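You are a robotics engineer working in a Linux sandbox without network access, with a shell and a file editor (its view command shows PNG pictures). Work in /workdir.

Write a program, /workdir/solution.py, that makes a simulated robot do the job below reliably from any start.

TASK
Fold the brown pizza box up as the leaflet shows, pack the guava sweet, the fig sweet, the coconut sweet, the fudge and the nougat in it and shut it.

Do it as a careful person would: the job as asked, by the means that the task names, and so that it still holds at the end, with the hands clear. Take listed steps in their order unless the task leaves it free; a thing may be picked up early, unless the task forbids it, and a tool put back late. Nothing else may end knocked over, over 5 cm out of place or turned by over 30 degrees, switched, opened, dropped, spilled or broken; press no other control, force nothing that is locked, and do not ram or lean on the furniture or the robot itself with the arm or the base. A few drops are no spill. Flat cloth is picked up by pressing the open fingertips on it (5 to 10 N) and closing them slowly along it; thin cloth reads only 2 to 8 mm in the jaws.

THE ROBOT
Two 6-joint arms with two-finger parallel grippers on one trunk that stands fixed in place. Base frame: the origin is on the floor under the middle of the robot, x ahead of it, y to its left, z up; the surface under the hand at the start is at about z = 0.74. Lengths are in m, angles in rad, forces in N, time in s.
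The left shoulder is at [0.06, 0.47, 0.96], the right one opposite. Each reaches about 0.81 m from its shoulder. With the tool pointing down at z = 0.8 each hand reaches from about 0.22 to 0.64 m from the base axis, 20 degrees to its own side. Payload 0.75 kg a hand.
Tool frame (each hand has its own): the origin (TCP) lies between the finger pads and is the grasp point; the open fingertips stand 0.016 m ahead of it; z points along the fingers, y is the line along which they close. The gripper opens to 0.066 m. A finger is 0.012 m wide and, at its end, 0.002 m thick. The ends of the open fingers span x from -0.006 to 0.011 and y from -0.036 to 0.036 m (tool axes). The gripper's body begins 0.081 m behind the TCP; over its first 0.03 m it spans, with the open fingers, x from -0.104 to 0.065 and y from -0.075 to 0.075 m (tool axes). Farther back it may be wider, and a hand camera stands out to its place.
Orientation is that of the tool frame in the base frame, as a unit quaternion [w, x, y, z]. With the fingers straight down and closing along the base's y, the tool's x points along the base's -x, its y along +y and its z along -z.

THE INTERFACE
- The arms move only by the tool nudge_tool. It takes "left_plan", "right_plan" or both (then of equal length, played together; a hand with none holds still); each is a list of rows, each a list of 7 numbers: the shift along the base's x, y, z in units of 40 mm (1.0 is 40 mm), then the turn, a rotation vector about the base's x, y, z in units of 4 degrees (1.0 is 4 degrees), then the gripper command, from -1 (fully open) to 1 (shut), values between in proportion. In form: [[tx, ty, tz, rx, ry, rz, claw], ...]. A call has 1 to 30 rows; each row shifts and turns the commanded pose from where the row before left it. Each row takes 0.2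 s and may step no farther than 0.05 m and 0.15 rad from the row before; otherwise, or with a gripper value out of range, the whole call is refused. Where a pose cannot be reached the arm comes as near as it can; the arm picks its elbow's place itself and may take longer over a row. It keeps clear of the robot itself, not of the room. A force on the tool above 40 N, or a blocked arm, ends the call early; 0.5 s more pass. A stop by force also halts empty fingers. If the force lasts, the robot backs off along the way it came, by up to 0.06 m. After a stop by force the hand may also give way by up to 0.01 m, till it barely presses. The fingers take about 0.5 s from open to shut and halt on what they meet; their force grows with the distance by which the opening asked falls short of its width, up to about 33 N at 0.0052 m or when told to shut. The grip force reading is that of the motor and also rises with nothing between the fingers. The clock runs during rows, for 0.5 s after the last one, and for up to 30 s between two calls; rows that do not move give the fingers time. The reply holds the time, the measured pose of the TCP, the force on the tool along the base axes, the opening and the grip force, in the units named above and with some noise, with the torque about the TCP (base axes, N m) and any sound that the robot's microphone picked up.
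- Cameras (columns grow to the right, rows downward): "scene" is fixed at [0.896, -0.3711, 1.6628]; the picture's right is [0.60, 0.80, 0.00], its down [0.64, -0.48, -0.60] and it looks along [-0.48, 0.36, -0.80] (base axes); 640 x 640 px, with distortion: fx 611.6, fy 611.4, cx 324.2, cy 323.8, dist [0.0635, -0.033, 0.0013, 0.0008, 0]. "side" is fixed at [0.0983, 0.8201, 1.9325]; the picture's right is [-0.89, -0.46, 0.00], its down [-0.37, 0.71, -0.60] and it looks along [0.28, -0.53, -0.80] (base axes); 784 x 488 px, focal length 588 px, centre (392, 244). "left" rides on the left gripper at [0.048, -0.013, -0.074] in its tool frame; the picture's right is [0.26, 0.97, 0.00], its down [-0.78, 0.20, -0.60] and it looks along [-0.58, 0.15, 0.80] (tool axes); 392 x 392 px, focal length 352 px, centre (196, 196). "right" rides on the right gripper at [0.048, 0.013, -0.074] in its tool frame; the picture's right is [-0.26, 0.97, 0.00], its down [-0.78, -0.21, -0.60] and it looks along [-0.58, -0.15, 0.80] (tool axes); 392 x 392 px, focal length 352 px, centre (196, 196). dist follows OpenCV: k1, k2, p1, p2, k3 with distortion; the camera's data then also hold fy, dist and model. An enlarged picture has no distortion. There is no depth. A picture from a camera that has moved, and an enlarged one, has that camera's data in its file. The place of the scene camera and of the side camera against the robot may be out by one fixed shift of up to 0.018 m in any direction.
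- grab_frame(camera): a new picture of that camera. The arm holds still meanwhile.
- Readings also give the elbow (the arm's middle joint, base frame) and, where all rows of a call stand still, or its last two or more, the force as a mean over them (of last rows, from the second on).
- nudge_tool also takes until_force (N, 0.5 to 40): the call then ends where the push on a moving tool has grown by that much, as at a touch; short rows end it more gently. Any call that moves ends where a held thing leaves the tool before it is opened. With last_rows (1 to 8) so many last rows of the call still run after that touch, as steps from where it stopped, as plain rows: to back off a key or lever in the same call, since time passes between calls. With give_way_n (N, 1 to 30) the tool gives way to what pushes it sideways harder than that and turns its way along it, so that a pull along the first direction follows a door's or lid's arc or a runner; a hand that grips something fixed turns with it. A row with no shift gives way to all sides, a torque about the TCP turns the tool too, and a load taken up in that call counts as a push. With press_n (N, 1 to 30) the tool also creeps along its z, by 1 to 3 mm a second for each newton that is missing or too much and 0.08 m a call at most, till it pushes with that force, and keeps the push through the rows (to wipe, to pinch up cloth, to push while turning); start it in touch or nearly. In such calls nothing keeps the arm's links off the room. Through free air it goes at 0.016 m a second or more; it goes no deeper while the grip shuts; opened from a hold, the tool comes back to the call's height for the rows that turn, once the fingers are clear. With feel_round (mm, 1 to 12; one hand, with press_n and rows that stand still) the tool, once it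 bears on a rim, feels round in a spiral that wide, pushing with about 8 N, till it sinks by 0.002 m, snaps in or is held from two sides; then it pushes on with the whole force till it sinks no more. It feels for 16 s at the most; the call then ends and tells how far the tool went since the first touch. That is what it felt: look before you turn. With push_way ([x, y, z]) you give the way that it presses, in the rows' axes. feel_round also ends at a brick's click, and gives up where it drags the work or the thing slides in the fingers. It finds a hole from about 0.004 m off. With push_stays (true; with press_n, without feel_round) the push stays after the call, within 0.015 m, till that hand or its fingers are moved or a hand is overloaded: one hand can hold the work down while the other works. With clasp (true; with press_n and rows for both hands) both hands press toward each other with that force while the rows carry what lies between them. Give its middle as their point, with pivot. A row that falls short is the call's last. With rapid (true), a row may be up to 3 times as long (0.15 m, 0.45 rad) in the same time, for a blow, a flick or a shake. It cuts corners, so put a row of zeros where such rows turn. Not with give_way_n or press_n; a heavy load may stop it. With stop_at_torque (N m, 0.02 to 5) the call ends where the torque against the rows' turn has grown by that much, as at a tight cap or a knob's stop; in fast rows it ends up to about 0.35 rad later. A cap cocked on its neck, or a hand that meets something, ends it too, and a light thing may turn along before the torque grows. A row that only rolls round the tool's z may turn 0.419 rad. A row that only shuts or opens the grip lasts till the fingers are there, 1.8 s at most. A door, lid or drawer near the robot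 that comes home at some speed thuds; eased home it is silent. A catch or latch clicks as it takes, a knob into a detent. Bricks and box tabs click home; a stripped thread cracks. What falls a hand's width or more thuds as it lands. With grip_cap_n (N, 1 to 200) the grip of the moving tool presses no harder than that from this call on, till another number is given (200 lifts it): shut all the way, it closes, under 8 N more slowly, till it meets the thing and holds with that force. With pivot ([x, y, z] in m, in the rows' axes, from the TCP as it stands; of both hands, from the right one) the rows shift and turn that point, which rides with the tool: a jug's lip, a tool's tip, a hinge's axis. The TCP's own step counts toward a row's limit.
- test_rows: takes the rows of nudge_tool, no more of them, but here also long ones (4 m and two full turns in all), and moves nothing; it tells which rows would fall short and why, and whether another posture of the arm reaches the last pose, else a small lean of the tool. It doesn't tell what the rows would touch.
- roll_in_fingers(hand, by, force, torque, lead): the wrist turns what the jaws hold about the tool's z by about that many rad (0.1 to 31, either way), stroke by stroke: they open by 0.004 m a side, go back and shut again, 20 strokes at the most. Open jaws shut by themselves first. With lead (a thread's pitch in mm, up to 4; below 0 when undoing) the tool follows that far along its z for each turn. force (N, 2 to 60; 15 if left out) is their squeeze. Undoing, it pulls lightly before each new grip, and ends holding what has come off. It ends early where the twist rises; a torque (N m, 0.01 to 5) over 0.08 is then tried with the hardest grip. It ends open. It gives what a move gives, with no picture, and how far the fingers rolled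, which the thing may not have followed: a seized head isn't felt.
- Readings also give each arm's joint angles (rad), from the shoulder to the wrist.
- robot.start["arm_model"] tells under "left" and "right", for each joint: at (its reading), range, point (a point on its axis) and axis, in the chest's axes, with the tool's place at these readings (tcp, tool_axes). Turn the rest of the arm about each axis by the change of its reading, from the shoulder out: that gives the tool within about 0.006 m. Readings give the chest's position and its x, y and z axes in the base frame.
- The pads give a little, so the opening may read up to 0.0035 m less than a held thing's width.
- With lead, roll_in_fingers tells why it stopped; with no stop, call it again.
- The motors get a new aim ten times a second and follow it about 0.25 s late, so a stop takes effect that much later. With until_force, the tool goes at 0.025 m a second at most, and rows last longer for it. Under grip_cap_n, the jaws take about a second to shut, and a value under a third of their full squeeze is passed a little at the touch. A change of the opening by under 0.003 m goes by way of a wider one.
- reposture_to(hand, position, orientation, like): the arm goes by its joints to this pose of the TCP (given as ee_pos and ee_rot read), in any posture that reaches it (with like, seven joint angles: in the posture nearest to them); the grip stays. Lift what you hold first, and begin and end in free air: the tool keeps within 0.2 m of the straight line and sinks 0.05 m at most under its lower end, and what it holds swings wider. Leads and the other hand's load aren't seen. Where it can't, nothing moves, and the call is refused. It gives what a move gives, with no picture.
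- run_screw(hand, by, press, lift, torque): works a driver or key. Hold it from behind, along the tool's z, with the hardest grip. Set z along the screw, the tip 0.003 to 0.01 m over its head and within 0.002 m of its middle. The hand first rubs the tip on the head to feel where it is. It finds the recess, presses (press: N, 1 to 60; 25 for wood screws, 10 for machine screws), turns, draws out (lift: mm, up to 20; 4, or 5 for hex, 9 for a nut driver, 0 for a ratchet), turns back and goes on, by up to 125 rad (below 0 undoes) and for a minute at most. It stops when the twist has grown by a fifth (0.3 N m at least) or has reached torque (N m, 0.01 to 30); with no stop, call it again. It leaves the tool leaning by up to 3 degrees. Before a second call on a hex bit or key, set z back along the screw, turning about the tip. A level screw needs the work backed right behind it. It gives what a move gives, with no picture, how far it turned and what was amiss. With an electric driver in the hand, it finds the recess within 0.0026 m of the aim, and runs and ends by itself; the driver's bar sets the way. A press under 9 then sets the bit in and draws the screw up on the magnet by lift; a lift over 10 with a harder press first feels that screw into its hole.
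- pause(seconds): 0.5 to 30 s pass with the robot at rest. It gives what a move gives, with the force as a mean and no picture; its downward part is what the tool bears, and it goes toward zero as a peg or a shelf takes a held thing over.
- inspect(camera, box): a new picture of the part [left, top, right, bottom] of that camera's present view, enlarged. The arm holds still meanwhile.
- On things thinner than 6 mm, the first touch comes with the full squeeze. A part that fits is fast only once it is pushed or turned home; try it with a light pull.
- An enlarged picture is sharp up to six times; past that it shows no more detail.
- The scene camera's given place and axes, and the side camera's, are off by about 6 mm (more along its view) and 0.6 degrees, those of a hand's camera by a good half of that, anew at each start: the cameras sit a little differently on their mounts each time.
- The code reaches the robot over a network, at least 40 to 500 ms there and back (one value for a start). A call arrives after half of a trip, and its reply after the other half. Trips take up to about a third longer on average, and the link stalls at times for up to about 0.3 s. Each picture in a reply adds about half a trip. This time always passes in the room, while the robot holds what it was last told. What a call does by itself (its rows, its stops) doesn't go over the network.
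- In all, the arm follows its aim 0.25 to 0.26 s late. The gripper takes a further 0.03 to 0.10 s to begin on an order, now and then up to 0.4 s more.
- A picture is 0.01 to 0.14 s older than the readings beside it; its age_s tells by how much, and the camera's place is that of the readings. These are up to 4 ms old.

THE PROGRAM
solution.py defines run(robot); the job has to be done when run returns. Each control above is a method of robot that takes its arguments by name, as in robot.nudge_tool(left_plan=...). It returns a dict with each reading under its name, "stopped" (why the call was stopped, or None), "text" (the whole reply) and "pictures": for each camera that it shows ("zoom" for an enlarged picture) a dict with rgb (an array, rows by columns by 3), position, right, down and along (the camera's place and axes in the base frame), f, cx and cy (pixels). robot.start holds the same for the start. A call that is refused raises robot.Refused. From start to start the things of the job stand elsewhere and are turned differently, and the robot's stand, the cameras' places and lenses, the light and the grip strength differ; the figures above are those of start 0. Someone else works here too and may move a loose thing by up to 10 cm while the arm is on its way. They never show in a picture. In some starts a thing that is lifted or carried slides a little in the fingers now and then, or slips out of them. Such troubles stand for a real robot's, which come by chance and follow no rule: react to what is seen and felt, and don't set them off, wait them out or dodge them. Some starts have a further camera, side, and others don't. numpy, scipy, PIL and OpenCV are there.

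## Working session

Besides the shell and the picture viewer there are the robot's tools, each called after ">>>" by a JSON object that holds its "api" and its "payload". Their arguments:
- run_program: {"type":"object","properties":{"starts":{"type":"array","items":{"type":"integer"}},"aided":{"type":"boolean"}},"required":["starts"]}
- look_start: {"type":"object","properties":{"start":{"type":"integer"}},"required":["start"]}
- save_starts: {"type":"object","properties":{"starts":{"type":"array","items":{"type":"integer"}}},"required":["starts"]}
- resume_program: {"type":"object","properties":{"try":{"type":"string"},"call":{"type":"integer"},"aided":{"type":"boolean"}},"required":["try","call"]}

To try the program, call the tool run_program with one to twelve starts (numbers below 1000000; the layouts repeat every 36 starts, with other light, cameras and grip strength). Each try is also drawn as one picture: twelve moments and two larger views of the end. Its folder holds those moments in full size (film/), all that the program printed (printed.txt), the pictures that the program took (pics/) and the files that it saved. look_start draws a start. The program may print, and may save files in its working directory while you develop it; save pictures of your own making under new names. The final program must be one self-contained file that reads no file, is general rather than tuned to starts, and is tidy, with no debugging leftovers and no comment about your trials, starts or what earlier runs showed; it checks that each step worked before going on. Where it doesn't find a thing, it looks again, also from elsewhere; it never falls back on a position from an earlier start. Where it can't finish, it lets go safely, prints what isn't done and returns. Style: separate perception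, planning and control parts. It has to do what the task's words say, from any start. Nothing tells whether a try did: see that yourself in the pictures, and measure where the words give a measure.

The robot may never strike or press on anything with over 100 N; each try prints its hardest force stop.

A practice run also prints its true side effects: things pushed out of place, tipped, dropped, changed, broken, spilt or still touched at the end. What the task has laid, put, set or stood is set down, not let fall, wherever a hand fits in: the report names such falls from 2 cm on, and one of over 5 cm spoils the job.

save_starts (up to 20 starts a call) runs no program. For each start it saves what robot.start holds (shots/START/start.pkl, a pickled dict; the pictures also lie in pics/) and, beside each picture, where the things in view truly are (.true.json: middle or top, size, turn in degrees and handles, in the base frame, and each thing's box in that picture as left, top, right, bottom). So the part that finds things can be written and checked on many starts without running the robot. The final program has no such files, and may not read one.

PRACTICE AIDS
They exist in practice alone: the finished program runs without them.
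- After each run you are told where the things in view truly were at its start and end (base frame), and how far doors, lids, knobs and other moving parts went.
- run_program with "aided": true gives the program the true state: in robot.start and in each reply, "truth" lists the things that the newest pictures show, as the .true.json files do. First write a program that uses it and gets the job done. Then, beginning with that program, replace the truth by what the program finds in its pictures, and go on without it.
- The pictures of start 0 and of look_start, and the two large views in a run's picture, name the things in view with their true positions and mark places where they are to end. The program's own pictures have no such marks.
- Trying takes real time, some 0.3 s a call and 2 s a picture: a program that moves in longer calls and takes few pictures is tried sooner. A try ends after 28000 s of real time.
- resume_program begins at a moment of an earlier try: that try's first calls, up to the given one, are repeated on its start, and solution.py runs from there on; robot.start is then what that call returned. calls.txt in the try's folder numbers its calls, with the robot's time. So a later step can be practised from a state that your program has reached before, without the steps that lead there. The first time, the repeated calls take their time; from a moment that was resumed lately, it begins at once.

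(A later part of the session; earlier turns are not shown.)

View /workdir/v/gridall.png

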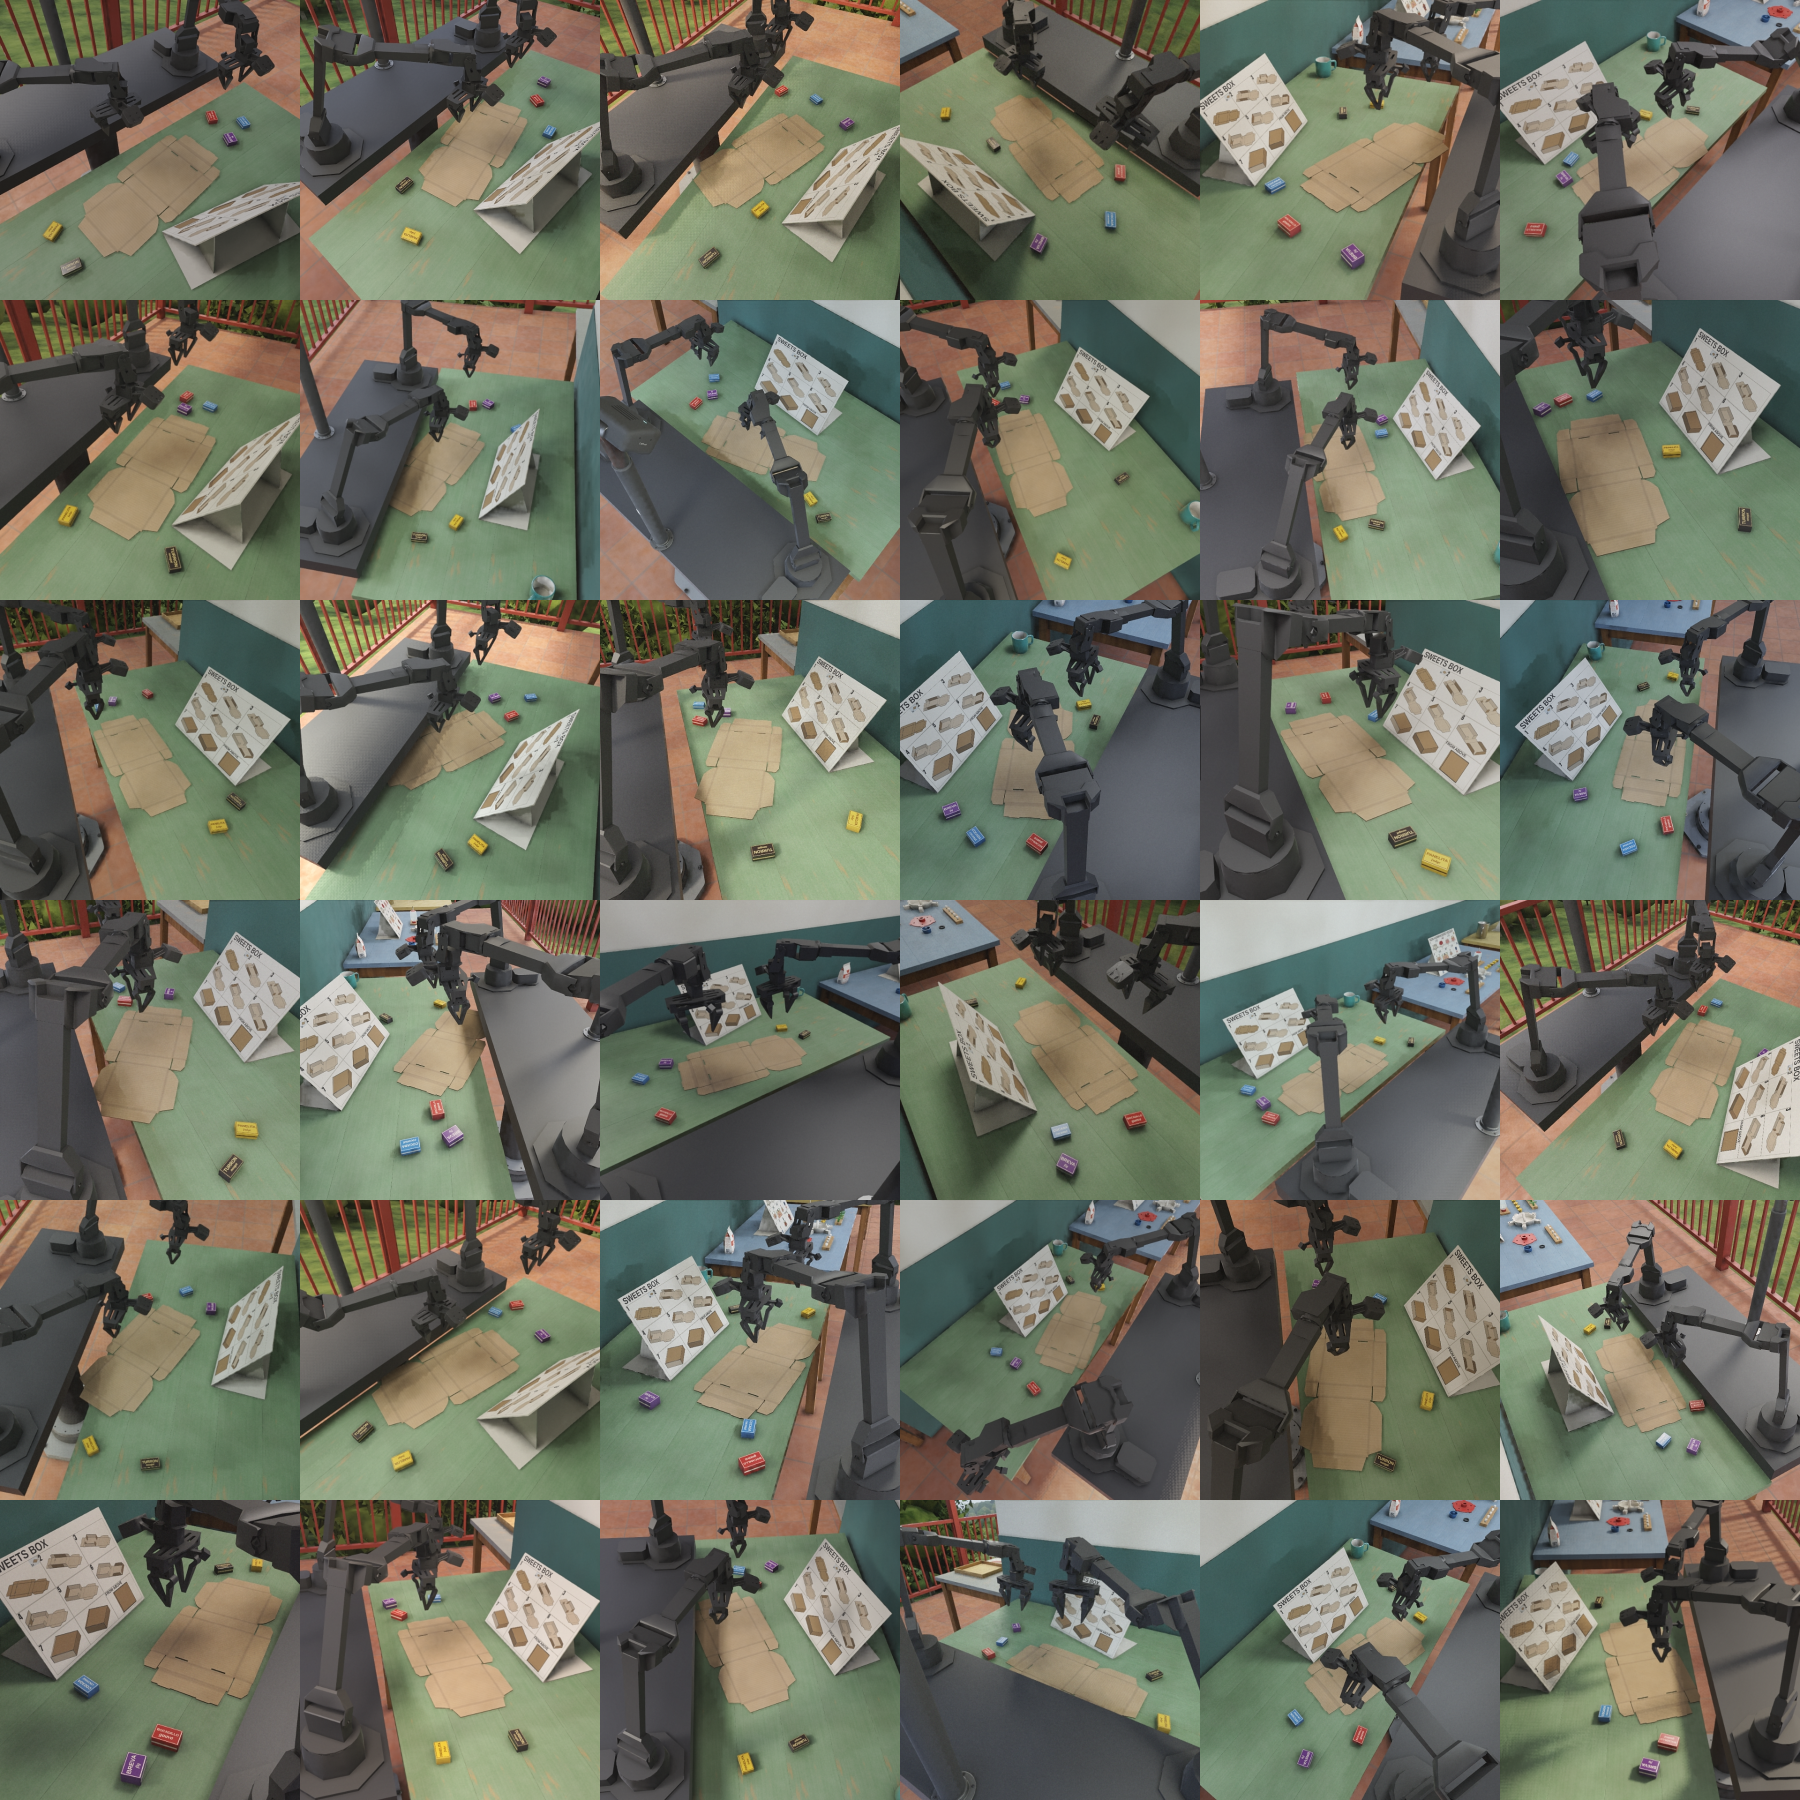

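```bash
cd /workdir; cat > solution.py <<'EOF'
import numpy as np
def run(robot):
    print(robot.start['pictures'].keys())
    r = robot.inspect(camera='scene', box=[0,10,330,340])
    print(r['text'])
    for b in ([0,90,160,250],[100,30,260,190],[0,200,160,360],[130,130,290,290]):
        r = robot.inspect(camera='scene', box=b)
    r = robot.inspect(camera='scene', box=[290,160,620,490])
    r = robot.inspect(camera='scene', box=[300,330,460,490])
    r = robot.inspect(camera='scene', box=[420,330,580,490])
    print(r['pictures']['zoom']['rgb'].shape, {k:v for k,v in r['pictures']['zoom'].items() if k!='rgb'})
EOF
```

```text
(no output)
```

>>> {"api": "run_program", "payload": {"starts": [30], "aided": true}}

```text
start 30: the program ran to its end; ended at 2 s after 8 calls; force stops 0; side effects: none; picture: runs/003_start30/film.png
truly, at the start (base frame, m): brown pizza box middle [0.34, 0.019, 0.741], turned -178.0 degrees; guava sweet middle [0.309, 0.355, 0.753], turned -172.0 degrees; brown pizza box inside top [0.34, 0.017, 0.743], turned -178.0 degrees; fig sweet middle [0.333, 0.448, 0.754], turned -75.0 degrees; coconut sweet middle [0.545, 0.314, 0.751], turned -12.0 degrees; fudge middle [0.355, -0.457, 0.752], turned -75.0 degrees; nougat middle [0.451, -0.381, 0.752], turned -135.0 degrees; brown pizza box inner wall middle [0.335, 0.194, 0.741], turned to 0.0 degrees (shut 90.0, open 0.0); brown pizza box wall top middle [0.336, 0.167, 0.741], turned to -0.0 degrees (shut 90.0, open 0.0); brown pizza box front wall middle [0.337, 0.14, 0.741], turned to -0.0 degrees (shut 90.0, open 0.0); brown pizza box left front ear middle [0.452, 0.144, 0.741], turned to -0.0 degrees (shut 90.0, open 0.0); brown pizza box back wall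 middle [0.343, -0.102, 0.741], turned to -0.0 degrees (shut 90.0, open 0.0); brown pizza box lid middle [0.346, -0.217, 0.741], turned to 0.0 degrees (shut 90.0, open 0.0); brown pizza box right back ear middle [0.228, -0.104, 0.741], turned to 0.0 degrees (shut 90.0, open 0.0); brown pizza box right lid wing middle [0.241, -0.223, 0.741], turned to 0.0 degrees (shut 90.0, open 0.0); brown pizza box right front ear middle [0.221, 0.138, 0.741], turned to -0.0 degrees (shut 90.0, open 0.0)
truly, at the end (base frame, m): brown pizza box middle [0.34, 0.019, 0.741], turned -178.0 degrees; guava sweet middle [0.309, 0.355, 0.753], turned -172.0 degrees; brown pizza box inside top [0.34, 0.017, 0.743], turned -178.0 degrees; fig sweet middle [0.333, 0.448, 0.754], turned -75.0 degrees; coconut sweet middle [0.545, 0.314, 0.751], turned -12.0 degrees; fudge middle [0.355, -0.457, 0.752], turned -75.0 degrees; nougat middle [0.451, -0.381, 0.752], turned -135.0 degrees; brown pizza box inner wall middle [0.335, 0.194, 0.741], turned to 0.0 degrees (shut 90.0, open 0.0); brown pizza box wall top middle [0.336, 0.167, 0.741], turned to -0.0 degrees (shut 90.0, open 0.0); brown pizza box front wall middle [0.337, 0.14, 0.741], turned to -0.0 degrees (shut 90.0, open 0.0); brown pizza box left front ear middle [0.452, 0.144, 0.741], turned to -0.0 degrees (shut 90.0, open 0.0); brown pizza box back wall middle [0.343, -0.102, 0.741], turned to -0.0 degrees (shut 90.0, open 0.0); brown pizza box lid middle [0.346, -0.217, 0.741], turned to 0.0 degrees (shut 90.0, open 0.0); brown pizza box right back ear middle [0.228, -0.104, 0.741], turned to 0.0 degrees (shut 90.0, open 0.0); brown pizza box right lid wing middle [0.241, -0.223, 0.741], turned to 0.0 degrees (shut 90.0, open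 0.0); brown pizza box right front ear middle [0.221, 0.138, 0.741], turned to -0.0 degrees (shut 90.0, open 0.0)
truly, parts that move: brown pizza box inner wall turns from 90 (shut) to 0 (open) degrees: 0 at the start, 0 to 0 on the way, 0 at the end; brown pizza box wall top turns from 90 (shut) to 0 (open) degrees: -0 at the start, -0 to -0 on the way, -0 at the end; brown pizza box front wall turns from 90 (shut) to 0 (open) degrees: -0 at the start, -0 to -0 on the way, -0 at the end; brown pizza box left front ear turns from 90 (shut) to 0 (open) degrees: -0 at the start, -0 to -0 on the way, -0 at the end; brown pizza box back wall turns from 90 (shut) to 0 (open) degrees: -0 at the start, -0 to -0 on the way, -0 at the end; brown pizza box lid turns from 90 (shut) to 0 (open) degrees: 0 at the start, 0 to 0 on the way, 0 at the end; brown pizza box right back ear turns from 90 (shut) to 0 (open) degrees: 0 at the start, 0 to 0 on the way, 0 at the end; brown pizza box right lid wing turns from 90 (shut) to 0 (open) degrees: 0 at the start, 0 to 0 on the way, 0 at the end
dict_keys(['scene', 'right', 'left', 'side'])
1.95 times; it has an f, cx and cy of its own
(640, 640, 3) {'position': array([0.1073, 0.7641, 1.3856]), 'right': array([-0.8817, -0.4718,  0.    ]), 'down': array([-0.3177,  0.5937, -0.7393]), 'along': array([ 0.3488, -0.6519, -0.6733]), 'f': 3113.4, 'cx': -381.5, 'cy': -24.5, 'age_s': 0.034}
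```

```bash
cd /workdir; ls -R runs | head -60; cat runs/003_start30/calls.txt
```

```text
runs:
003_start30

runs/003_start30:
calls.txt
film
film.png
pics
printed.txt
solution.py

runs/003_start30/film:
00_0s.png
01_0s.png
02_0s.png
03_0s.png
04_0s.png
05_0s.png
06_2s.png
07_2s.png
08_2s.png
09_2s.png
10_2s.png
11_2s.png

runs/003_start30/pics:
000_left.json
000_left.png
000_right.json
000_right.png
000_scene.json
000_scene.png
000_side.json
000_side.png
001_zoom.json
001_zoom.png
002_zoom.json
002_zoom.png
003_zoom.json
003_zoom.png
004_zoom.json
004_zoom.png
005_zoom.json
005_zoom.png
006_zoom.json
006_zoom.png
007_zoom.json
007_zoom.png
008_zoom.json
008_zoom.png
1 0.1 s inspect
2 0.4 s inspect
3 0.7 s inspect
4 0.9 s inspect
5 1.1 s inspect
6 1.4 s inspect
7 1.6 s inspect
8 1.9 s inspect
```

```bash
cd /workdir; cat > tile.py <<'EOF'
import sys, numpy as np, cv2
from PIL import Image
def tile(files, out, cols=3, size=520, labels=True):
    ims=[]
    for f in files:
        im=np.array(Image.open(f).convert('RGB'))
        h,w=im.shape[:2]; s=size/max(h,w)
        im=cv2.resize(im,(int(w*s),int(h*s)),interpolation=cv2.INTER_AREA if s<1 else cv2.INTER_CUBIC)
        c=np.zeros((size,size,3),np.uint8); c[:im.shape[0],:im.shape[1]]=im
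        if labels: cv2.putText(c,f.split('/')[-1][:-4],(4,16),cv2.FONT_HERSHEY_SIMPLEX,0.55,(255,255,0),1,cv2.LINE_AA)
        ims.append(c)
    while len(ims)%cols: ims.append(np.zeros_like(ims[0]))
    Image.fromarray(np.vstack([np.hstack(ims[i:i+cols]) for i in range(0,len(ims),cols)])).save(out)
if __name__=='__main__':
    tile(sys.argv[4:],sys.argv[1],int(sys.argv[2]),int(sys.argv[3]))
EOF
python3 tile.py v/a.png 2 640 runs/003_start30/pics/00[2-5]_zoom.png;  python3 tile.py v/b.png 2 640 runs/003_start30/pics/00[1678]_zoom.png
```

```text
(no output)
```

View /workdir/v/a.png

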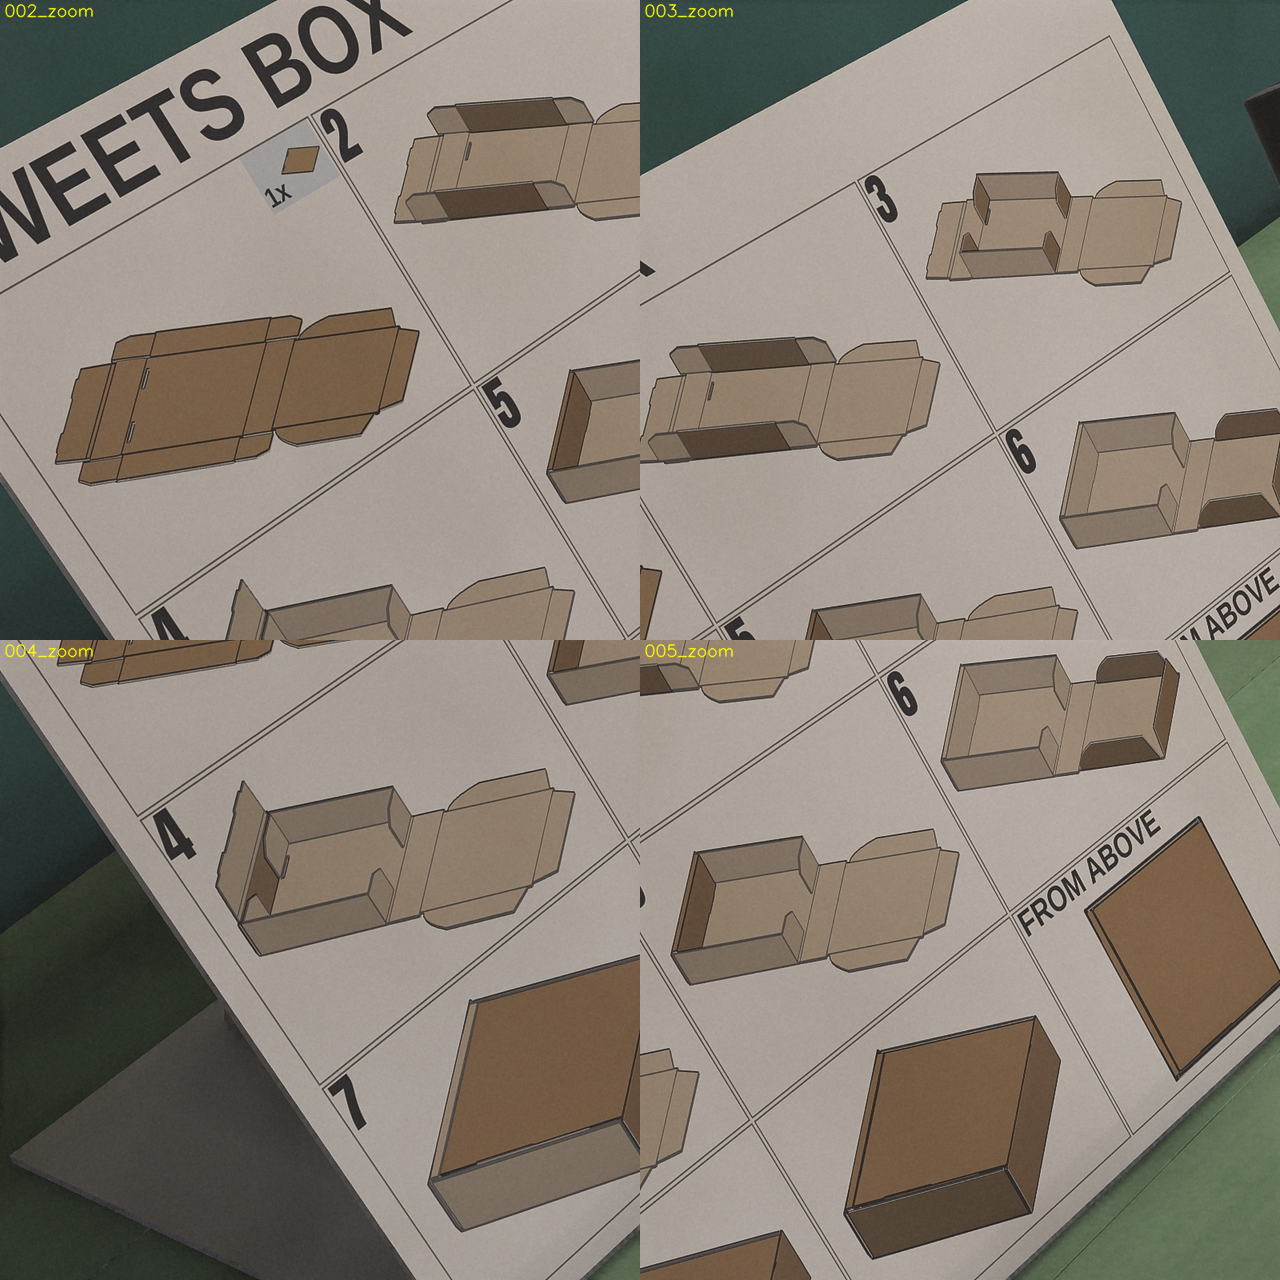

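View /workdir/v/b.png

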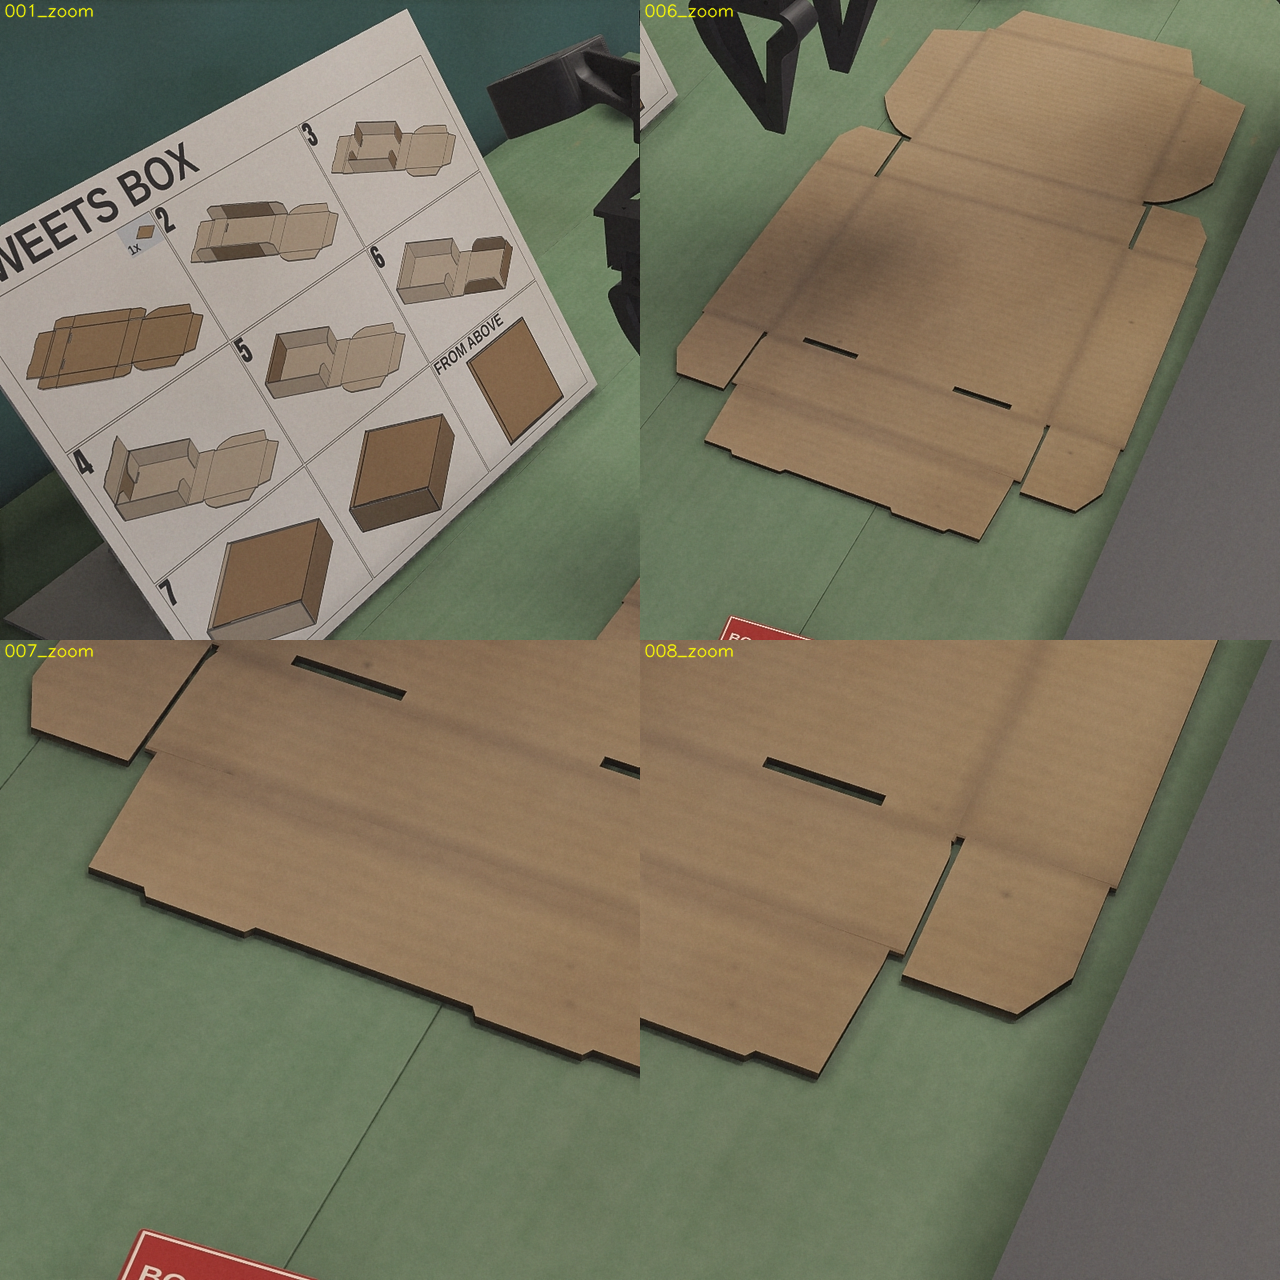

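```bash
cd /workdir; python3 -c "
import json,glob,numpy as np,collections
acc=collections.defaultdict(lambda: collections.defaultdict(list))
for i in range(36):
    T={}
    for f in glob.glob(f'shots/{i}/pics/*.true.json'):
        for t in json.load(open(f))['things']: T[t['name']]=t
    b=T['brown pizza box']
    a=np.radians(b['yaw']);R=np.array([[np.cos(a),-np.sin(a),0],[np.sin(a),np.cos(a),0],[0,0,1]]);c=np.array(b['centre'])
    for n,t in T.items():
        if 'pizza' in n:
            for k in ('centre','pivot','top'):
                if k in t: acc[n][k].append(R.T@(np.array(t[k])-c))
            if 'handles' in t: acc[n]['handle'].append(R.T@(np.array(t['handles'][0])-c))
            if 'axis' in t: acc[n]['axis'].append(R.T@np.array(t['axis'])/1000); acc[n]['so'].append(np.array(t['shut_open'])/1000)
    if 'leaflet' in T: print(i,T['leaflet'])
np.set_printoptions(precision=1,suppress=True)
for n,d in sorted(acc.items()):
    print(n[16:],len(list(d.values())[0]),{k:str(np.mean(v,0)*1000) for k,v in d.items()})
"

```

```text
29 {'name': 'leaflet', 'centre': [0.614, -0.143, 0.873], 'size': [0.42, 0.193, 0.265], 'yaw': -93.0, 'tilt': 0, 'foot_top_z': [0.74, 1.005], 'box': [0, 144, 76, 392]}
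 36 {'centre': '[0. 0. 0.]'}
back wall 36 {'centre': '[ -0.  120.7   0. ]', 'pivot': '[-0.  96.5  0. ]', 'axis': '[1. 0. 0.]', 'so': '[90.  0.]'}
front wall 24 {'centre': '[  -0.1 -120.8    0. ]', 'pivot': '[  0.  -96.6   0. ]', 'axis': '[-1.  0.  0.]', 'so': '[90.  0.]'}
inner wall 23 {'centre': '[  -0.1 -175.1    0. ]', 'pivot': '[  -0.1 -151.4    0. ]', 'handle': '[  -0.2 -190.7    0. ]', 'axis': '[-1.  0.  0.]', 'so': '[90.  0.]'}
inside 36 {'top': '[-0.   1.7  2. ]'}
left back ear 19 {'centre': '[-115.7  120.1    0. ]', 'pivot': '[-116.5   93.1    0. ]', 'handle': '[-106.   140.6    0. ]', 'axis': '[1. 0. 0.]', 'so': '[90.  0.]'}
left front ear 13 {'centre': '[-115.7 -122.3    0. ]', 'pivot': '[-116.5  -93.     0. ]', 'handle': '[-105.9 -145.2    0. ]', 'axis': '[-1.  0.  0.]', 'so': '[90.  0.]'}
left lid wing 19 {'centre': '[-106.4  239.4    0. ]', 'pivot': '[-87.6 236.4   0. ]', 'handle': '[-119.4  250.1    0. ]', 'axis': '[-0.  1.  0.]', 'so': '[90.  0.]'}
left side 12 {'centre': '[-115.8   -0.3    0. ]', 'pivot': '[-91.8  -0.2   0. ]', 'axis': '[-0.  1.  0.]', 'so': '[90.  0.]'}
lid 32 {'centre': '[  0.1 236.2   0. ]', 'pivot': '[ -0.  144.6   0. ]', 'axis': '[ 1. -0.  0.]', 'so': '[90.  0.]'}
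lid flap 12 {'centre': '[ -0.4 347.2   0. ]', 'pivot': '[ -0.6 327.6   0. ]', 'handle': '[ -0.5 359.7   0. ]', 'axis': '[1. 0. 0.]', 'so': '[90.  0.]'}
right back ear 35 {'centre': '[115.4 120.2   0. ]', 'pivot': '[116.2  93.2   0. ]', 'handle': '[111.3 140.7   0. ]', 'axis': '[ 1. -0.  0.]', 'so': '[90.  0.]'}
right front ear 22 {'centre': '[ 115.6 -122.5    0. ]', 'pivot': '[116.3 -93.3   0. ]', 'handle': '[ 111.3 -145.3    0. ]', 'axis': '[-1. -0.  0.]', 'so': '[90.  0.]'}
right lid wing 31 {'centre': '[105.7 239.5   0. ]', 'pivot': '[ 87.  236.3   0. ]', 'handle': '[119.1 250.4   0. ]', 'axis': '[-0. -1.  0.]', 'so': '[90.  0.]'}
right side 22 {'centre': '[115.5   0.1   0. ]', 'pivot': '[91.4 -0.   0. ]', 'axis': '[ 0. -1.  0.]', 'so': '[90.  0.]'}
wall top 23 {'centre': '[  -0.2 -148.3    0. ]', 'pivot': '[  -0.2 -144.6    0. ]', 'axis': '[-1.  0.  0.]', 'so': '[90.  0.]'}
```

```bash
cd /workdir; cat > solution.py <<'EOF'
import numpy as np, time
def show(tag, r):
    print('---',tag, 'wall', round(time.time()-T0,1), 'stopped', r['stopped'], list(r['pictures']), 'truth' in r)
    print(r['text'])
def run(robot):
    global T0
    T0=time.time()
    print(dir(robot))
    r = robot.nudge_tool(left_plan=[[0,0,-0.5,0,0,0,-1]]*4); show('left down 80', r)
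    print(r.keys())
    r = robot.nudge_tool(left_plan=[[0,0,0,0,0,0,-1]]*2); show('zero', r)
    r = robot.nudge_tool(left_plan=[[0,0,0,0,0,0,-1]]*2); show('zero', r)
    r = robot.nudge_tool(left_plan=[[0.05,0,0,0,0,0,1]]*1); show('x+2', r)
    r = robot.nudge_tool(left_plan=[[0.05,0,0,0,0,0,1]]*1); show('x+2', r)
    r = robot.nudge_tool(left_plan=[[0.05,0,0,0,0,0,1]]*1); show('x+2', r)
    r = robot.nudge_tool(left_plan=[[0,0,-0.5,0,0,0,1]]*7); show('down 140', r)
    r = robot.nudge_tool(left_plan=[[0,0,-0.1,0,0,0,1]]*20, until_force=4); show('touch', r)
    r = robot.nudge_tool(left_plan=[[0,0,0,0,0,0,1]]*3); show('zero', r)
    r = robot.nudge_tool(left_plan=[[0,0,-0.1,0,0,0,1]]*1+[[0,0,0,0,0,0,1]]*2); show('down 4', r)
    r = robot.nudge_tool(left_plan=[[0,0,-0.1,0,0,0,1]]*1+[[0,0,0,0,0,0,1]]*2); show('down 4', r)
    r = robot.pause(seconds=0.5); show('pause', r)
    r = robot.grab_frame(camera='left'); show('grab', r)
    r = robot.test_rows(left_plan=[[10,0,0,0,0,0,1]]); show('test', r)
    r = robot.nudge_tool(left_plan=[[0,0,0.5,0,0,0,1]]*4); show('up', r)
    r = robot.reposture_to(hand='left', position=[0.35,0.2,0.9], orientation=[0,0,1,0]); show('repost', r)
EOF
```

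```text
(no output)
```

>>> {"api": "run_program", "payload": {"starts": [30], "aided": true}}

```text
start 30: the program ran to its end; ended at 19 s after 16 calls; force stops 0; side effects: none; picture: runs/004_start30/film.png
truly, at the start (base frame, m): brown pizza box middle [0.34, 0.019, 0.741], turned -178.0 degrees; guava sweet middle [0.309, 0.355, 0.753], turned -172.0 degrees; brown pizza box inside top [0.34, 0.017, 0.743], turned -178.0 degrees; fig sweet middle [0.333, 0.448, 0.754], turned -75.0 degrees; coconut sweet middle [0.545, 0.314, 0.751], turned -12.0 degrees; fudge middle [0.355, -0.457, 0.752], turned -75.0 degrees; nougat middle [0.451, -0.381, 0.752], turned -135.0 degrees; brown pizza box inner wall middle [0.335, 0.194, 0.741], turned to 0.0 degrees (shut 90.0, open 0.0); brown pizza box wall top middle [0.336, 0.167, 0.741], turned to -0.0 degrees (shut 90.0, open 0.0); brown pizza box front wall middle [0.337, 0.14, 0.741], turned to -0.0 degrees (shut 90.0, open 0.0); brown pizza box left front ear middle [0.452, 0.144, 0.741], turned to -0.0 degrees (shut 90.0, open 0.0); brown pizza box back wall middle [0.343, -0.102, 0.741], turned to -0.0 degrees (shut 90.0, open 0.0); brown pizza box lid middle [0.346, -0.217, 0.741], turned to 0.0 degrees (shut 90.0, open 0.0); brown pizza box right back ear middle [0.228, -0.104, 0.741], turned to 0.0 degrees (shut 90.0, open 0.0); brown pizza box right lid wing middle [0.241, -0.223, 0.741], turned to 0.0 degrees (shut 90.0, open 0.0); brown pizza box right front ear middle [0.221, 0.138, 0.741], turned to -0.0 degrees (shut 90.0, open 0.0)
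truly, at the end (base frame, m): brown pizza box middle [0.34, 0.019, 0.742], turned -178.0 degrees; guava sweet middle [0.309, 0.355, 0.753], turned -172.0 degrees; brown pizza box inside top [0.34, 0.017, 0.743], turned -178.0 degrees; fig sweet middle [0.333, 0.448, 0.754], turned -75.0 degrees; coconut sweet middle [0.545, 0.314, 0.751], turned -12.0 degrees; fudge middle [0.355, -0.457, 0.752], turned -75.0 degrees; nougat middle [0.451, -0.381, 0.752], turned -135.0 degrees; brown pizza box inner wall middle [0.335, 0.194, 0.742], turned to 0.1 degrees (shut 90.0, open 0.0); brown pizza box wall top middle [0.336, 0.167, 0.742], turned to -0.1 degrees (shut 90.0, open 0.0); brown pizza box front wall middle [0.337, 0.14, 0.742], turned to -0.0 degrees (shut 90.0, open 0.0); brown pizza box left front ear middle [0.452, 0.144, 0.742], turned to 0.0 degrees (shut 90.0, open 0.0); brown pizza box right front ear middle [0.221, 0.138, 0.742], turned to 0.0 degrees (shut 90.0, open 0.0); brown pizza box left side middle [0.456, 0.022, 0.742], turned to 0.0 degrees (shut 90.0, open 0.0); brown pizza box right side middle [0.224, 0.016, 0.742], turned to 0.0 degrees (shut 90.0, open 0.0); brown pizza box back wall middle [0.343, -0.102, 0.742], turned to 0.0 degrees (shut 90.0, open 0.0); brown pizza box lid middle [0.346, -0.217, 0.741], turned to 0.0 degrees (shut 90.0, open 0.0)
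truly, parts that move: brown pizza box inner wall turns from 90 (shut) to 0 (open) degrees: 0 at the start, 0 to 0.1 on the way, 0.1 at the end; brown pizza box wall top turns from 90 (shut) to 0 (open) degrees: -0 at the start, -0.1 to -0 on the way, -0.1 at the end; brown pizza box front wall turns from 90 (shut) to 0 (open) degrees: -0 at the start, -0 to -0 on the way, -0 at the end; brown pizza box left front ear turns from 90 (shut) to 0 (open) degrees: -0 at the start, -0 to -0 on the way, 0 at the end; brown pizza box back wall turns from 90 (shut) to 0 (open) degrees: -0 at the start, -0 to -0 on the way, 0 at the end; brown pizza box lid turns from 90 (shut) to 0 (open) degrees: 0 at the start, 0 to 0 on the way, 0 at the end; brown pizza box right back ear turns from 90 (shut) to 0 (open) degrees: 0 at the start, 0 to 0 on the way, 0 at the end; brown pizza box right lid wing turns from 90 (shut) to 0 (open) degrees: 0 at the start, 0 to 0 on the way, 0 at the end
.0]
left_mean force: [-3.0, 2.79, 11.03]
left_ft_torque: [0.15, 0.18, -0.01]
left_finger_gap: 0.0
left_finger_force: 19.9
left_joint angles: [0.721, 0.592, 0.0, 1.787, 0.005, 0.747, 0.716]
left_elbow: [0.2231, 0.3269, 1.176]
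right_ee_pos: [0.3281, -0.1334, 1.0213]
right_ee_rot: [-0.005, 0.0, 1.0, -0.006]
right_ft_force: [0.6, -0.4, 1.5]
right_mean force: [0.26, 0.12, 0.28]
right_ft_torque: [0.02, -0.02, 0.03]
right_finger_gap: 0.066
right_finger_force: 0.1
right_joint angles: [0.899, 0.258, 0.0, 1.36, 0.002, 1.543, 0.897]
right_elbow: [0.1432, -0.365, 1.2349]
chest position: [-0.0002, -0.0, 0.9601]
chest axes: [[1.0, 0.0, 0.0002], [0.0, 1.0, 0.0], [-0.0002, 0.0, 1.0]]
--- grab wall 17.3 stopped None ['left'] True
taken
--- test wall 18.3 stopped None [] True
left hand would fall short: row 1 (row 1: joint 2 at its end (1 is at the shoulder); short by 0.189 m and 0.0 rad; no clear posture reaches the last pose from here)
--- up wall 19.9 stopped None [] True
time: 18.2
left_ee_pos: [0.3754, 0.192, 0.819]
left_ee_rot: [-0.01, 0.001, 1.0, 0.006]
left_ft_force: [-0.7, -0.7, -3.5]
left_ft_torque: [-0.11, -0.13, 0.01]
left_finger_gap: 0.0
left_finger_force: 19.3
left_joint angles: [0.721, 0.464, 0.0, 1.765, 0.003, 0.937, 0.716]
left_elbow: [0.2011, 0.346, 1.2022]
right_ee_pos: [0.3281, -0.1334, 1.0213]
right_ee_rot: [-0.005, 0.0, 1.0, -0.006]
right_ft_force: [0.7, -0.8, -1.1]
right_ft_torque: [0.04, -0.03, 0.02]
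right_finger_gap: 0.066
right_finger_force: 0.1
right_joint angles: [0.897, 0.258, 0.0, 1.36, 0.002, 1.543, 0.897]
right_elbow: [0.1439, -0.3649, 1.235]
left joints allow a turn about the tool's z of: [3.665, -2.269]
chest position: [-0.0, -0.0, 0.9601]
chest axes: [[1.0, 0.0, 0.0], [0.0, 1.0, 0.0], [0.0, 0.0, 1.0]]
--- repost wall 20.8 stopped None [] True
time: 19.4
left_ee_pos: [0.3502, 0.2007, 0.8844]
left_ee_rot: [-0.012, 0.0, 1.0, 0.01]
left_ft_force: [5.1, -4.6, -2.3]
left_ft_torque: [-0.16, -0.13, 0.01]
left_finger_gap: 0.0
left_finger_force: 19.2
left_joint angles: [0.747, 0.283, 0.0, 1.801, 0.003, 1.091, 0.744]
left_elbow: [0.1641, 0.3739, 1.231]
right_ee_pos: [0.3281, -0.1334, 1.0213]
right_ee_rot: [-0.005, 0.0, 1.0, -0.006]
right_ft_force: [0.4, -0.3, 0.6]
right_ft_torque: [0.02, -0.04, 0.02]
right_finger_gap: 0.066
right_finger_force: 0.1
right_joint angles: [0.897, 0.258, 0.0, 1.36, 0.002, 1.543, 0.897]
right_elbow: [0.1439, -0.3649, 1.235]
chest position: [-0.0, -0.0, 0.9601]
chest axes: [[1.0, 0.0, 0.0], [0.0, 1.0, 0.0], [0.0, 0.0, 1.0]]
```

```bash
cd /workdir; ls runs; d=$(ls -d runs/* | tail -1); ls $d/pics | tr '\n' ' '; grep -v -E '^(right_|chest|left_elbow)' $d/printed.txt | head -150
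```

```text
003_start30
004_start30
000_left.json 000_left.png 000_right.json 000_right.png 000_scene.json 000_scene.png 000_side.json 000_side.png 015_left.json 015_left.png ['Refused', '__class__', '__delattr__', '__dict__', '__dir__', '__doc__', '__eq__', '__firstlineno__', '__format__', '__ge__', '__getattr__', '__getattribute__', '__getstate__', '__gt__', '__hash__', '__init__', '__init_subclass__', '__le__', '__lt__', '__module__', '__ne__', '__new__', '__reduce__', '__reduce_ex__', '__repr__', '__setattr__', '__sizeof__', '__static_attributes__', '__str__', '__subclasshook__', '__weakref__', '_answer', '_n', 'start']
--- left down 80 wall 1.1 stopped None [] True
time: 1.4
left_ee_pos: [0.3728, 0.1894, 0.9302]
left_ee_rot: [0.001, 0.0, 1.0, -0.002]
left_ft_force: [1.1, -0.1, 2.3]
left_ft_torque: [0.11, 0.19, -0.02]
left_finger_gap: 0.066
left_finger_force: 0.1
left_joint angles: [0.731, 0.272, 0.0, 1.651, 0.002, 1.215, 0.73]
left joints allow a turn about the tool's z of: [3.665, -2.269]
dict_keys(['stopped', 'text', 'time', 'left_ee_pos', 'left_ee_rot', 'left_ft_force', 'left_ft_torque', 'left_finger_gap', 'left_finger_force', 'left_joint angles', 'left_elbow', 'right_ee_pos', 'right_ee_rot', 'right_ft_force', 'right_ft_torque', 'right_finger_gap', 'right_finger_force', 'right_joint angles', 'right_elbow', "left joints allow a turn about the tool's z of", 'chest position', 'chest axes', 'truth', 'pictures'])
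--- zero wall 1.8 stopped None [] True
time: 2.5
left_ee_pos: [0.3727, 0.1893, 0.9292]
left_ee_rot: [0.002, 0.0, 1.0, -0.003]
left_ft_force: [-0.6, 0.7, 3.2]
left_mean force: [0.71, -0.61, 2.83]
left_ft_torque: [0.12, 0.16, -0.03]
left_finger_gap: 0.066
left_finger_force: 0.1
left_joint angles: [0.731, 0.272, 0.0, 1.653, 0.002, 1.211, 0.73]
left joints allow a turn about the tool's z of: [3.665, -2.269]
--- zero wall 2.6 stopped None [] True
time: 3.6
left_ee_pos: [0.3726, 0.1894, 0.9289]
left_ee_rot: [0.001, 0.0, 1.0, -0.002]
left_ft_force: [-0.1, 0.2, 3.8]
left_mean force: [0.47, -0.19, 2.76]
left_ft_torque: [0.12, 0.17, -0.03]
left_finger_gap: 0.066
left_finger_force: 0.2
left_joint angles: [0.731, 0.272, 0.0, 1.653, 0.002, 1.211, 0.73]
left joints allow a turn about the tool's z of: [3.665, -2.269]
--- x+2 wall 3.5 stopped None [] True
time: 5.0
left_ee_pos: [0.3736, 0.1903, 0.9261]
left_ee_rot: [-0.002, 0.0, 1.0, -0.001]
left_ft_force: [-3.6, 2.1, 1.5]
left_ft_torque: [0.14, 0.1, -0.01]
left_finger_gap: 0.0
left_finger_force: 19.9
left_joint angles: [0.726, 0.278, 0.0, 1.655, 0.003, 1.211, 0.724]
left joints allow a turn about the tool's z of: [3.665, -2.269]
--- x+2 wall 4.1 stopped None [] True
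time: 5.8
left_ee_pos: [0.3744, 0.1901, 0.9254]
left_ee_rot: [-0.002, 0.0, 1.0, -0.001]
left_ft_force: [-5.6, 5.1, -1.0]
left_ft_torque: [-0.06, -0.11, 0.01]
left_finger_gap: 0.0
left_finger_force: 19.5
left_joint angles: [0.726, 0.283, 0.0, 1.651, 0.005, 1.21, 0.723]
left joints allow a turn about the tool's z of: [3.665, -2.269]
--- x+2 wall 5.6 stopped None [] True
time: 6.7
left_ee_pos: [0.3766, 0.19, 0.9253]
left_ee_rot: [-0.001, 0.0, 1.0, -0.002]
left_ft_force: [-5.8, 3.5, -1.9]
left_ft_torque: [-0.09, -0.19, 0.0]
left_finger_gap: 0.0
left_finger_force: 19.3
left_joint angles: [0.723, 0.286, 0.0, 1.644, 0.005, 1.21, 0.719]
left joints allow a turn about the tool's z of: [3.665, -2.269]
--- down 140 wall 7.1 stopped None [] True
time: 8.8
left_ee_pos: [0.3782, 0.1891, 0.7901]
left_ee_rot: [0.001, 0.001, 1.0, -0.003]
left_ft_force: [-0.1, -0.4, 3.1]
left_ft_torque: [0.15, 0.1, -0.02]
left_finger_gap: 0.0
left_finger_force: 19.4
left_joint angles: [0.721, 0.52, 0.0, 1.785, 0.005, 0.831, 0.716]
left joints allow a turn about the tool's z of: [3.665, -2.269]
--- touch wall 9.4 stopped stopped in row 10 (left hand): the force on the tool changed by as much as was asked; the commanded pose now lies on the row's line, as far along as the tool got [] True
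time: 11.4
left_ee_pos: [0.3791, 0.1887, 0.7591]
left_ee_rot: [0.002, 0.001, 1.0, -0.004]
left_ft_force: [-2.4, 0.6, 3.0]
left_ft_torque: [-0.09, -0.08, 0.04]
left_finger_gap: 0.0
left_finger_force: 19.8
left_joint angles: [0.721, 0.59, 0.0, 1.789, 0.005, 0.754, 0.714]
left joints allow a turn about the tool's z of: [3.665, -2.269]
stopped in row 10 (left hand): the force on the tool changed by as much as was asked; the commanded pose now lies on the row's line, as far along as the tool got
--- zero wall 11.6 stopped None [] True
time: 12.7
left_ee_pos: [0.3791, 0.1886, 0.7592]
left_ee_rot: [0.002, 0.001, 1.0, -0.004]
left_ft_force: [-2.2, 1.5, 1.8]
left_mean force: [-1.74, 1.28, 1.88]
left_ft_torque: [-0.08, -0.1, 0.0]
left_finger_gap: 0.0
left_finger_force: 19.2
left_joint angles: [0.721, 0.59, 0.0, 1.789, 0.005, 0.754, 0.714]
left joints allow a turn about the tool's z of: [3.665, -2.269]
--- down 4 wall 13.1 stopped None [] True
time: 14.0
left_ee_pos: [0.3792, 0.1886, 0.7592]
left_ee_rot: [0.003, 0.001, 1.0, -0.005]
left_ft_force: [-2.7, 1.5, 2.9]
left_mean force: [-1.83, 1.87, 3.22]
left_ft_torque: [0.11, 0.17, 0.04]
left_finger_gap: 0.0
left_finger_force: 19.9
left_joint angles: [0.721, 0.592, 0.0, 1.789, 0.005, 0.754, 0.714]
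left joints allow a turn about the tool's z of: [3.665, -2.269]
--- down 4 wall 14.9 stopped None [] True
time: 15.2
left_ee_pos: [0.3803, 0.1877, 0.7589]
left_ee_rot: [0.004, 0.001, 1.0, -0.006]
left_ft_force: [-2.3, 3.4, 11.1]
left_mean force: [-2.3, 2.45, 8.35]
left_ft_torque: [0.18, 0.22, 0.01]
left_finger_gap: 0.0
left_finger_force: 19.6
left_joint angles: [0.721, 0.592, 0.0, 1.787, 0.005, 0.747, 0.716]
left joints allow a turn about the tool's z of: [3.665, -2.269]
--- pause wall 16.3 stopped None [] True
time: 16.4
left_ee_pos: [0.3803, 0.1877, 0.7589]
left_ee_rot: [0.005, 0.001, 1.0, -0.006]
left_ft_force: [-2.7, 3.2, 11.0]
left_mean force: [-3.0, 2.79, 11.03]
left_ft_torque: [0.15, 0.18, -0.01]
left_finger_gap: 0.0
left_finger_force: 19.9
left_joint angles: [0.721, 0.592, 0.0, 1.787, 0.005, 0.747, 0.716]
--- grab wall 17.3 stopped None ['left'] True
taken
--- test wall 18.3 stopped None [] True
left hand would fall short: row 1 (row 1: joint 2 at its end (1 is at the shoulder); short by 0.189 m and 0.0 rad; no clear posture reaches the last pose from here)
--- up wall 19.9 stopped None [] True
time: 18.2
left_ee_pos: [0.3754, 0.192, 0.819]
left_ee_rot: [-0.01, 0.001, 1.0, 0.006]
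left_ft_force: [-0.7, -0.7, -3.5]
left_ft_torque: [-0.11, -0.13, 0.01]
left_finger_gap: 0.0
left_finger_force: 19.3
left_joint angles: [0.721, 0.464, 0.0, 1.765, 0.003, 0.937, 0.716]
left joints allow a turn about the tool's z of: [3.665, -2.269]
--- repost wall 20.8 stopped None [] True
time: 19.4
left_ee_pos: [0.3502, 0.2007, 0.8844]
left_ee_rot: [-0.012, 0.0, 1.0, 0.01]
left_ft_force: [5.1, -4.6, -2.3]
left_ft_torque: [-0.16, -0.13, 0.01]
left_finger_gap: 0.0
left_finger_force: 19.2
```

```bash
cd /workdir; cat > devutil.py <<'EOF'
import json, numpy as np, cv2
from PIL import Image
def load_pic(path):
    p=json.load(open(path[:-4]+'.json')); p={k:(np.array(v) if isinstance(v,list) else v) for k,v in p.items()}
    p['rgb']=np.array(Image.open(path).convert('RGB')); return p
def proj(p,X):
    d=np.asarray(X)-p['position']; x=d@p['right']/(d@p['along']); y=d@p['down']/(d@p['along'])
    if 'dist' in p:
        k1,k2,p1,p2,k3=p['dist']; r2=x*x+y*y; g=1+k1*r2+k2*r2*r2+k3*r2**3
        x,y=x*g+2*p1*x*y+p2*(r2+2*x*x), y*g+p1*(r2+2*y*y)+2*p2*x*y
    return np.stack([p['cx']+p['f']*x,p['cy']+p.get('fy',p['f'])*y],-1)
def rectify(p,c,yaw,xr,yr,res,z=0.743):
    xs=np.arange(xr[0],xr[1],res); ys=np.arange(yr[0],yr[1],res)
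    Y,X=np.meshgrid(ys,xs); a=np.radians(yaw)
    W=np.stack([c[0]+np.cos(a)*X-np.sin(a)*Y,c[1]+np.sin(a)*X+np.cos(a)*Y,np.full_like(X,z)],-1)
    uv=proj(p,W).astype(np.float32)-0.5
    return cv2.remap(p['rgb'],uv[...,0],uv[...,1],cv2.INTER_LINEAR)
EOF
python3 -c "
from devutil import *
import pickle
p=load_pic('runs/003_start30/pics/006_zoom.png')
im=rectify(p,(0.34,0.019),-178,(-0.17,0.17),(-0.23,0.39),0.0004)
Image.fromarray(im).save('v/a.png')
ims=[]
for i in range(36):
    s=pickle.load(open(f'shots/{i}/start.pkl','rb'))
    best=None
    a=rectify(s['pictures']['scene'],(0,0),0,(0.1,0.9),(-0.6,0.6),0.004,0.74)
    for x in (0.2,0.3,0.4,0.5,0.6,0.7): cv2.line(a,(0,int((x-0.1)/0.004)),(8,int((x-0.1)/0.004)),(255,255,0),1)
    cv2.putText(a,str(i),(14,14),cv2.FONT_HERSHEY_SIMPLEX,0.5,(255,255,0),1)
    ims.append(a)
Image.fromarray(np.vstack([np.hstack(ims[r*6:r*6+6]) for r in range(6)])).save('v/b.png')
"
```

```text
(no output)
```

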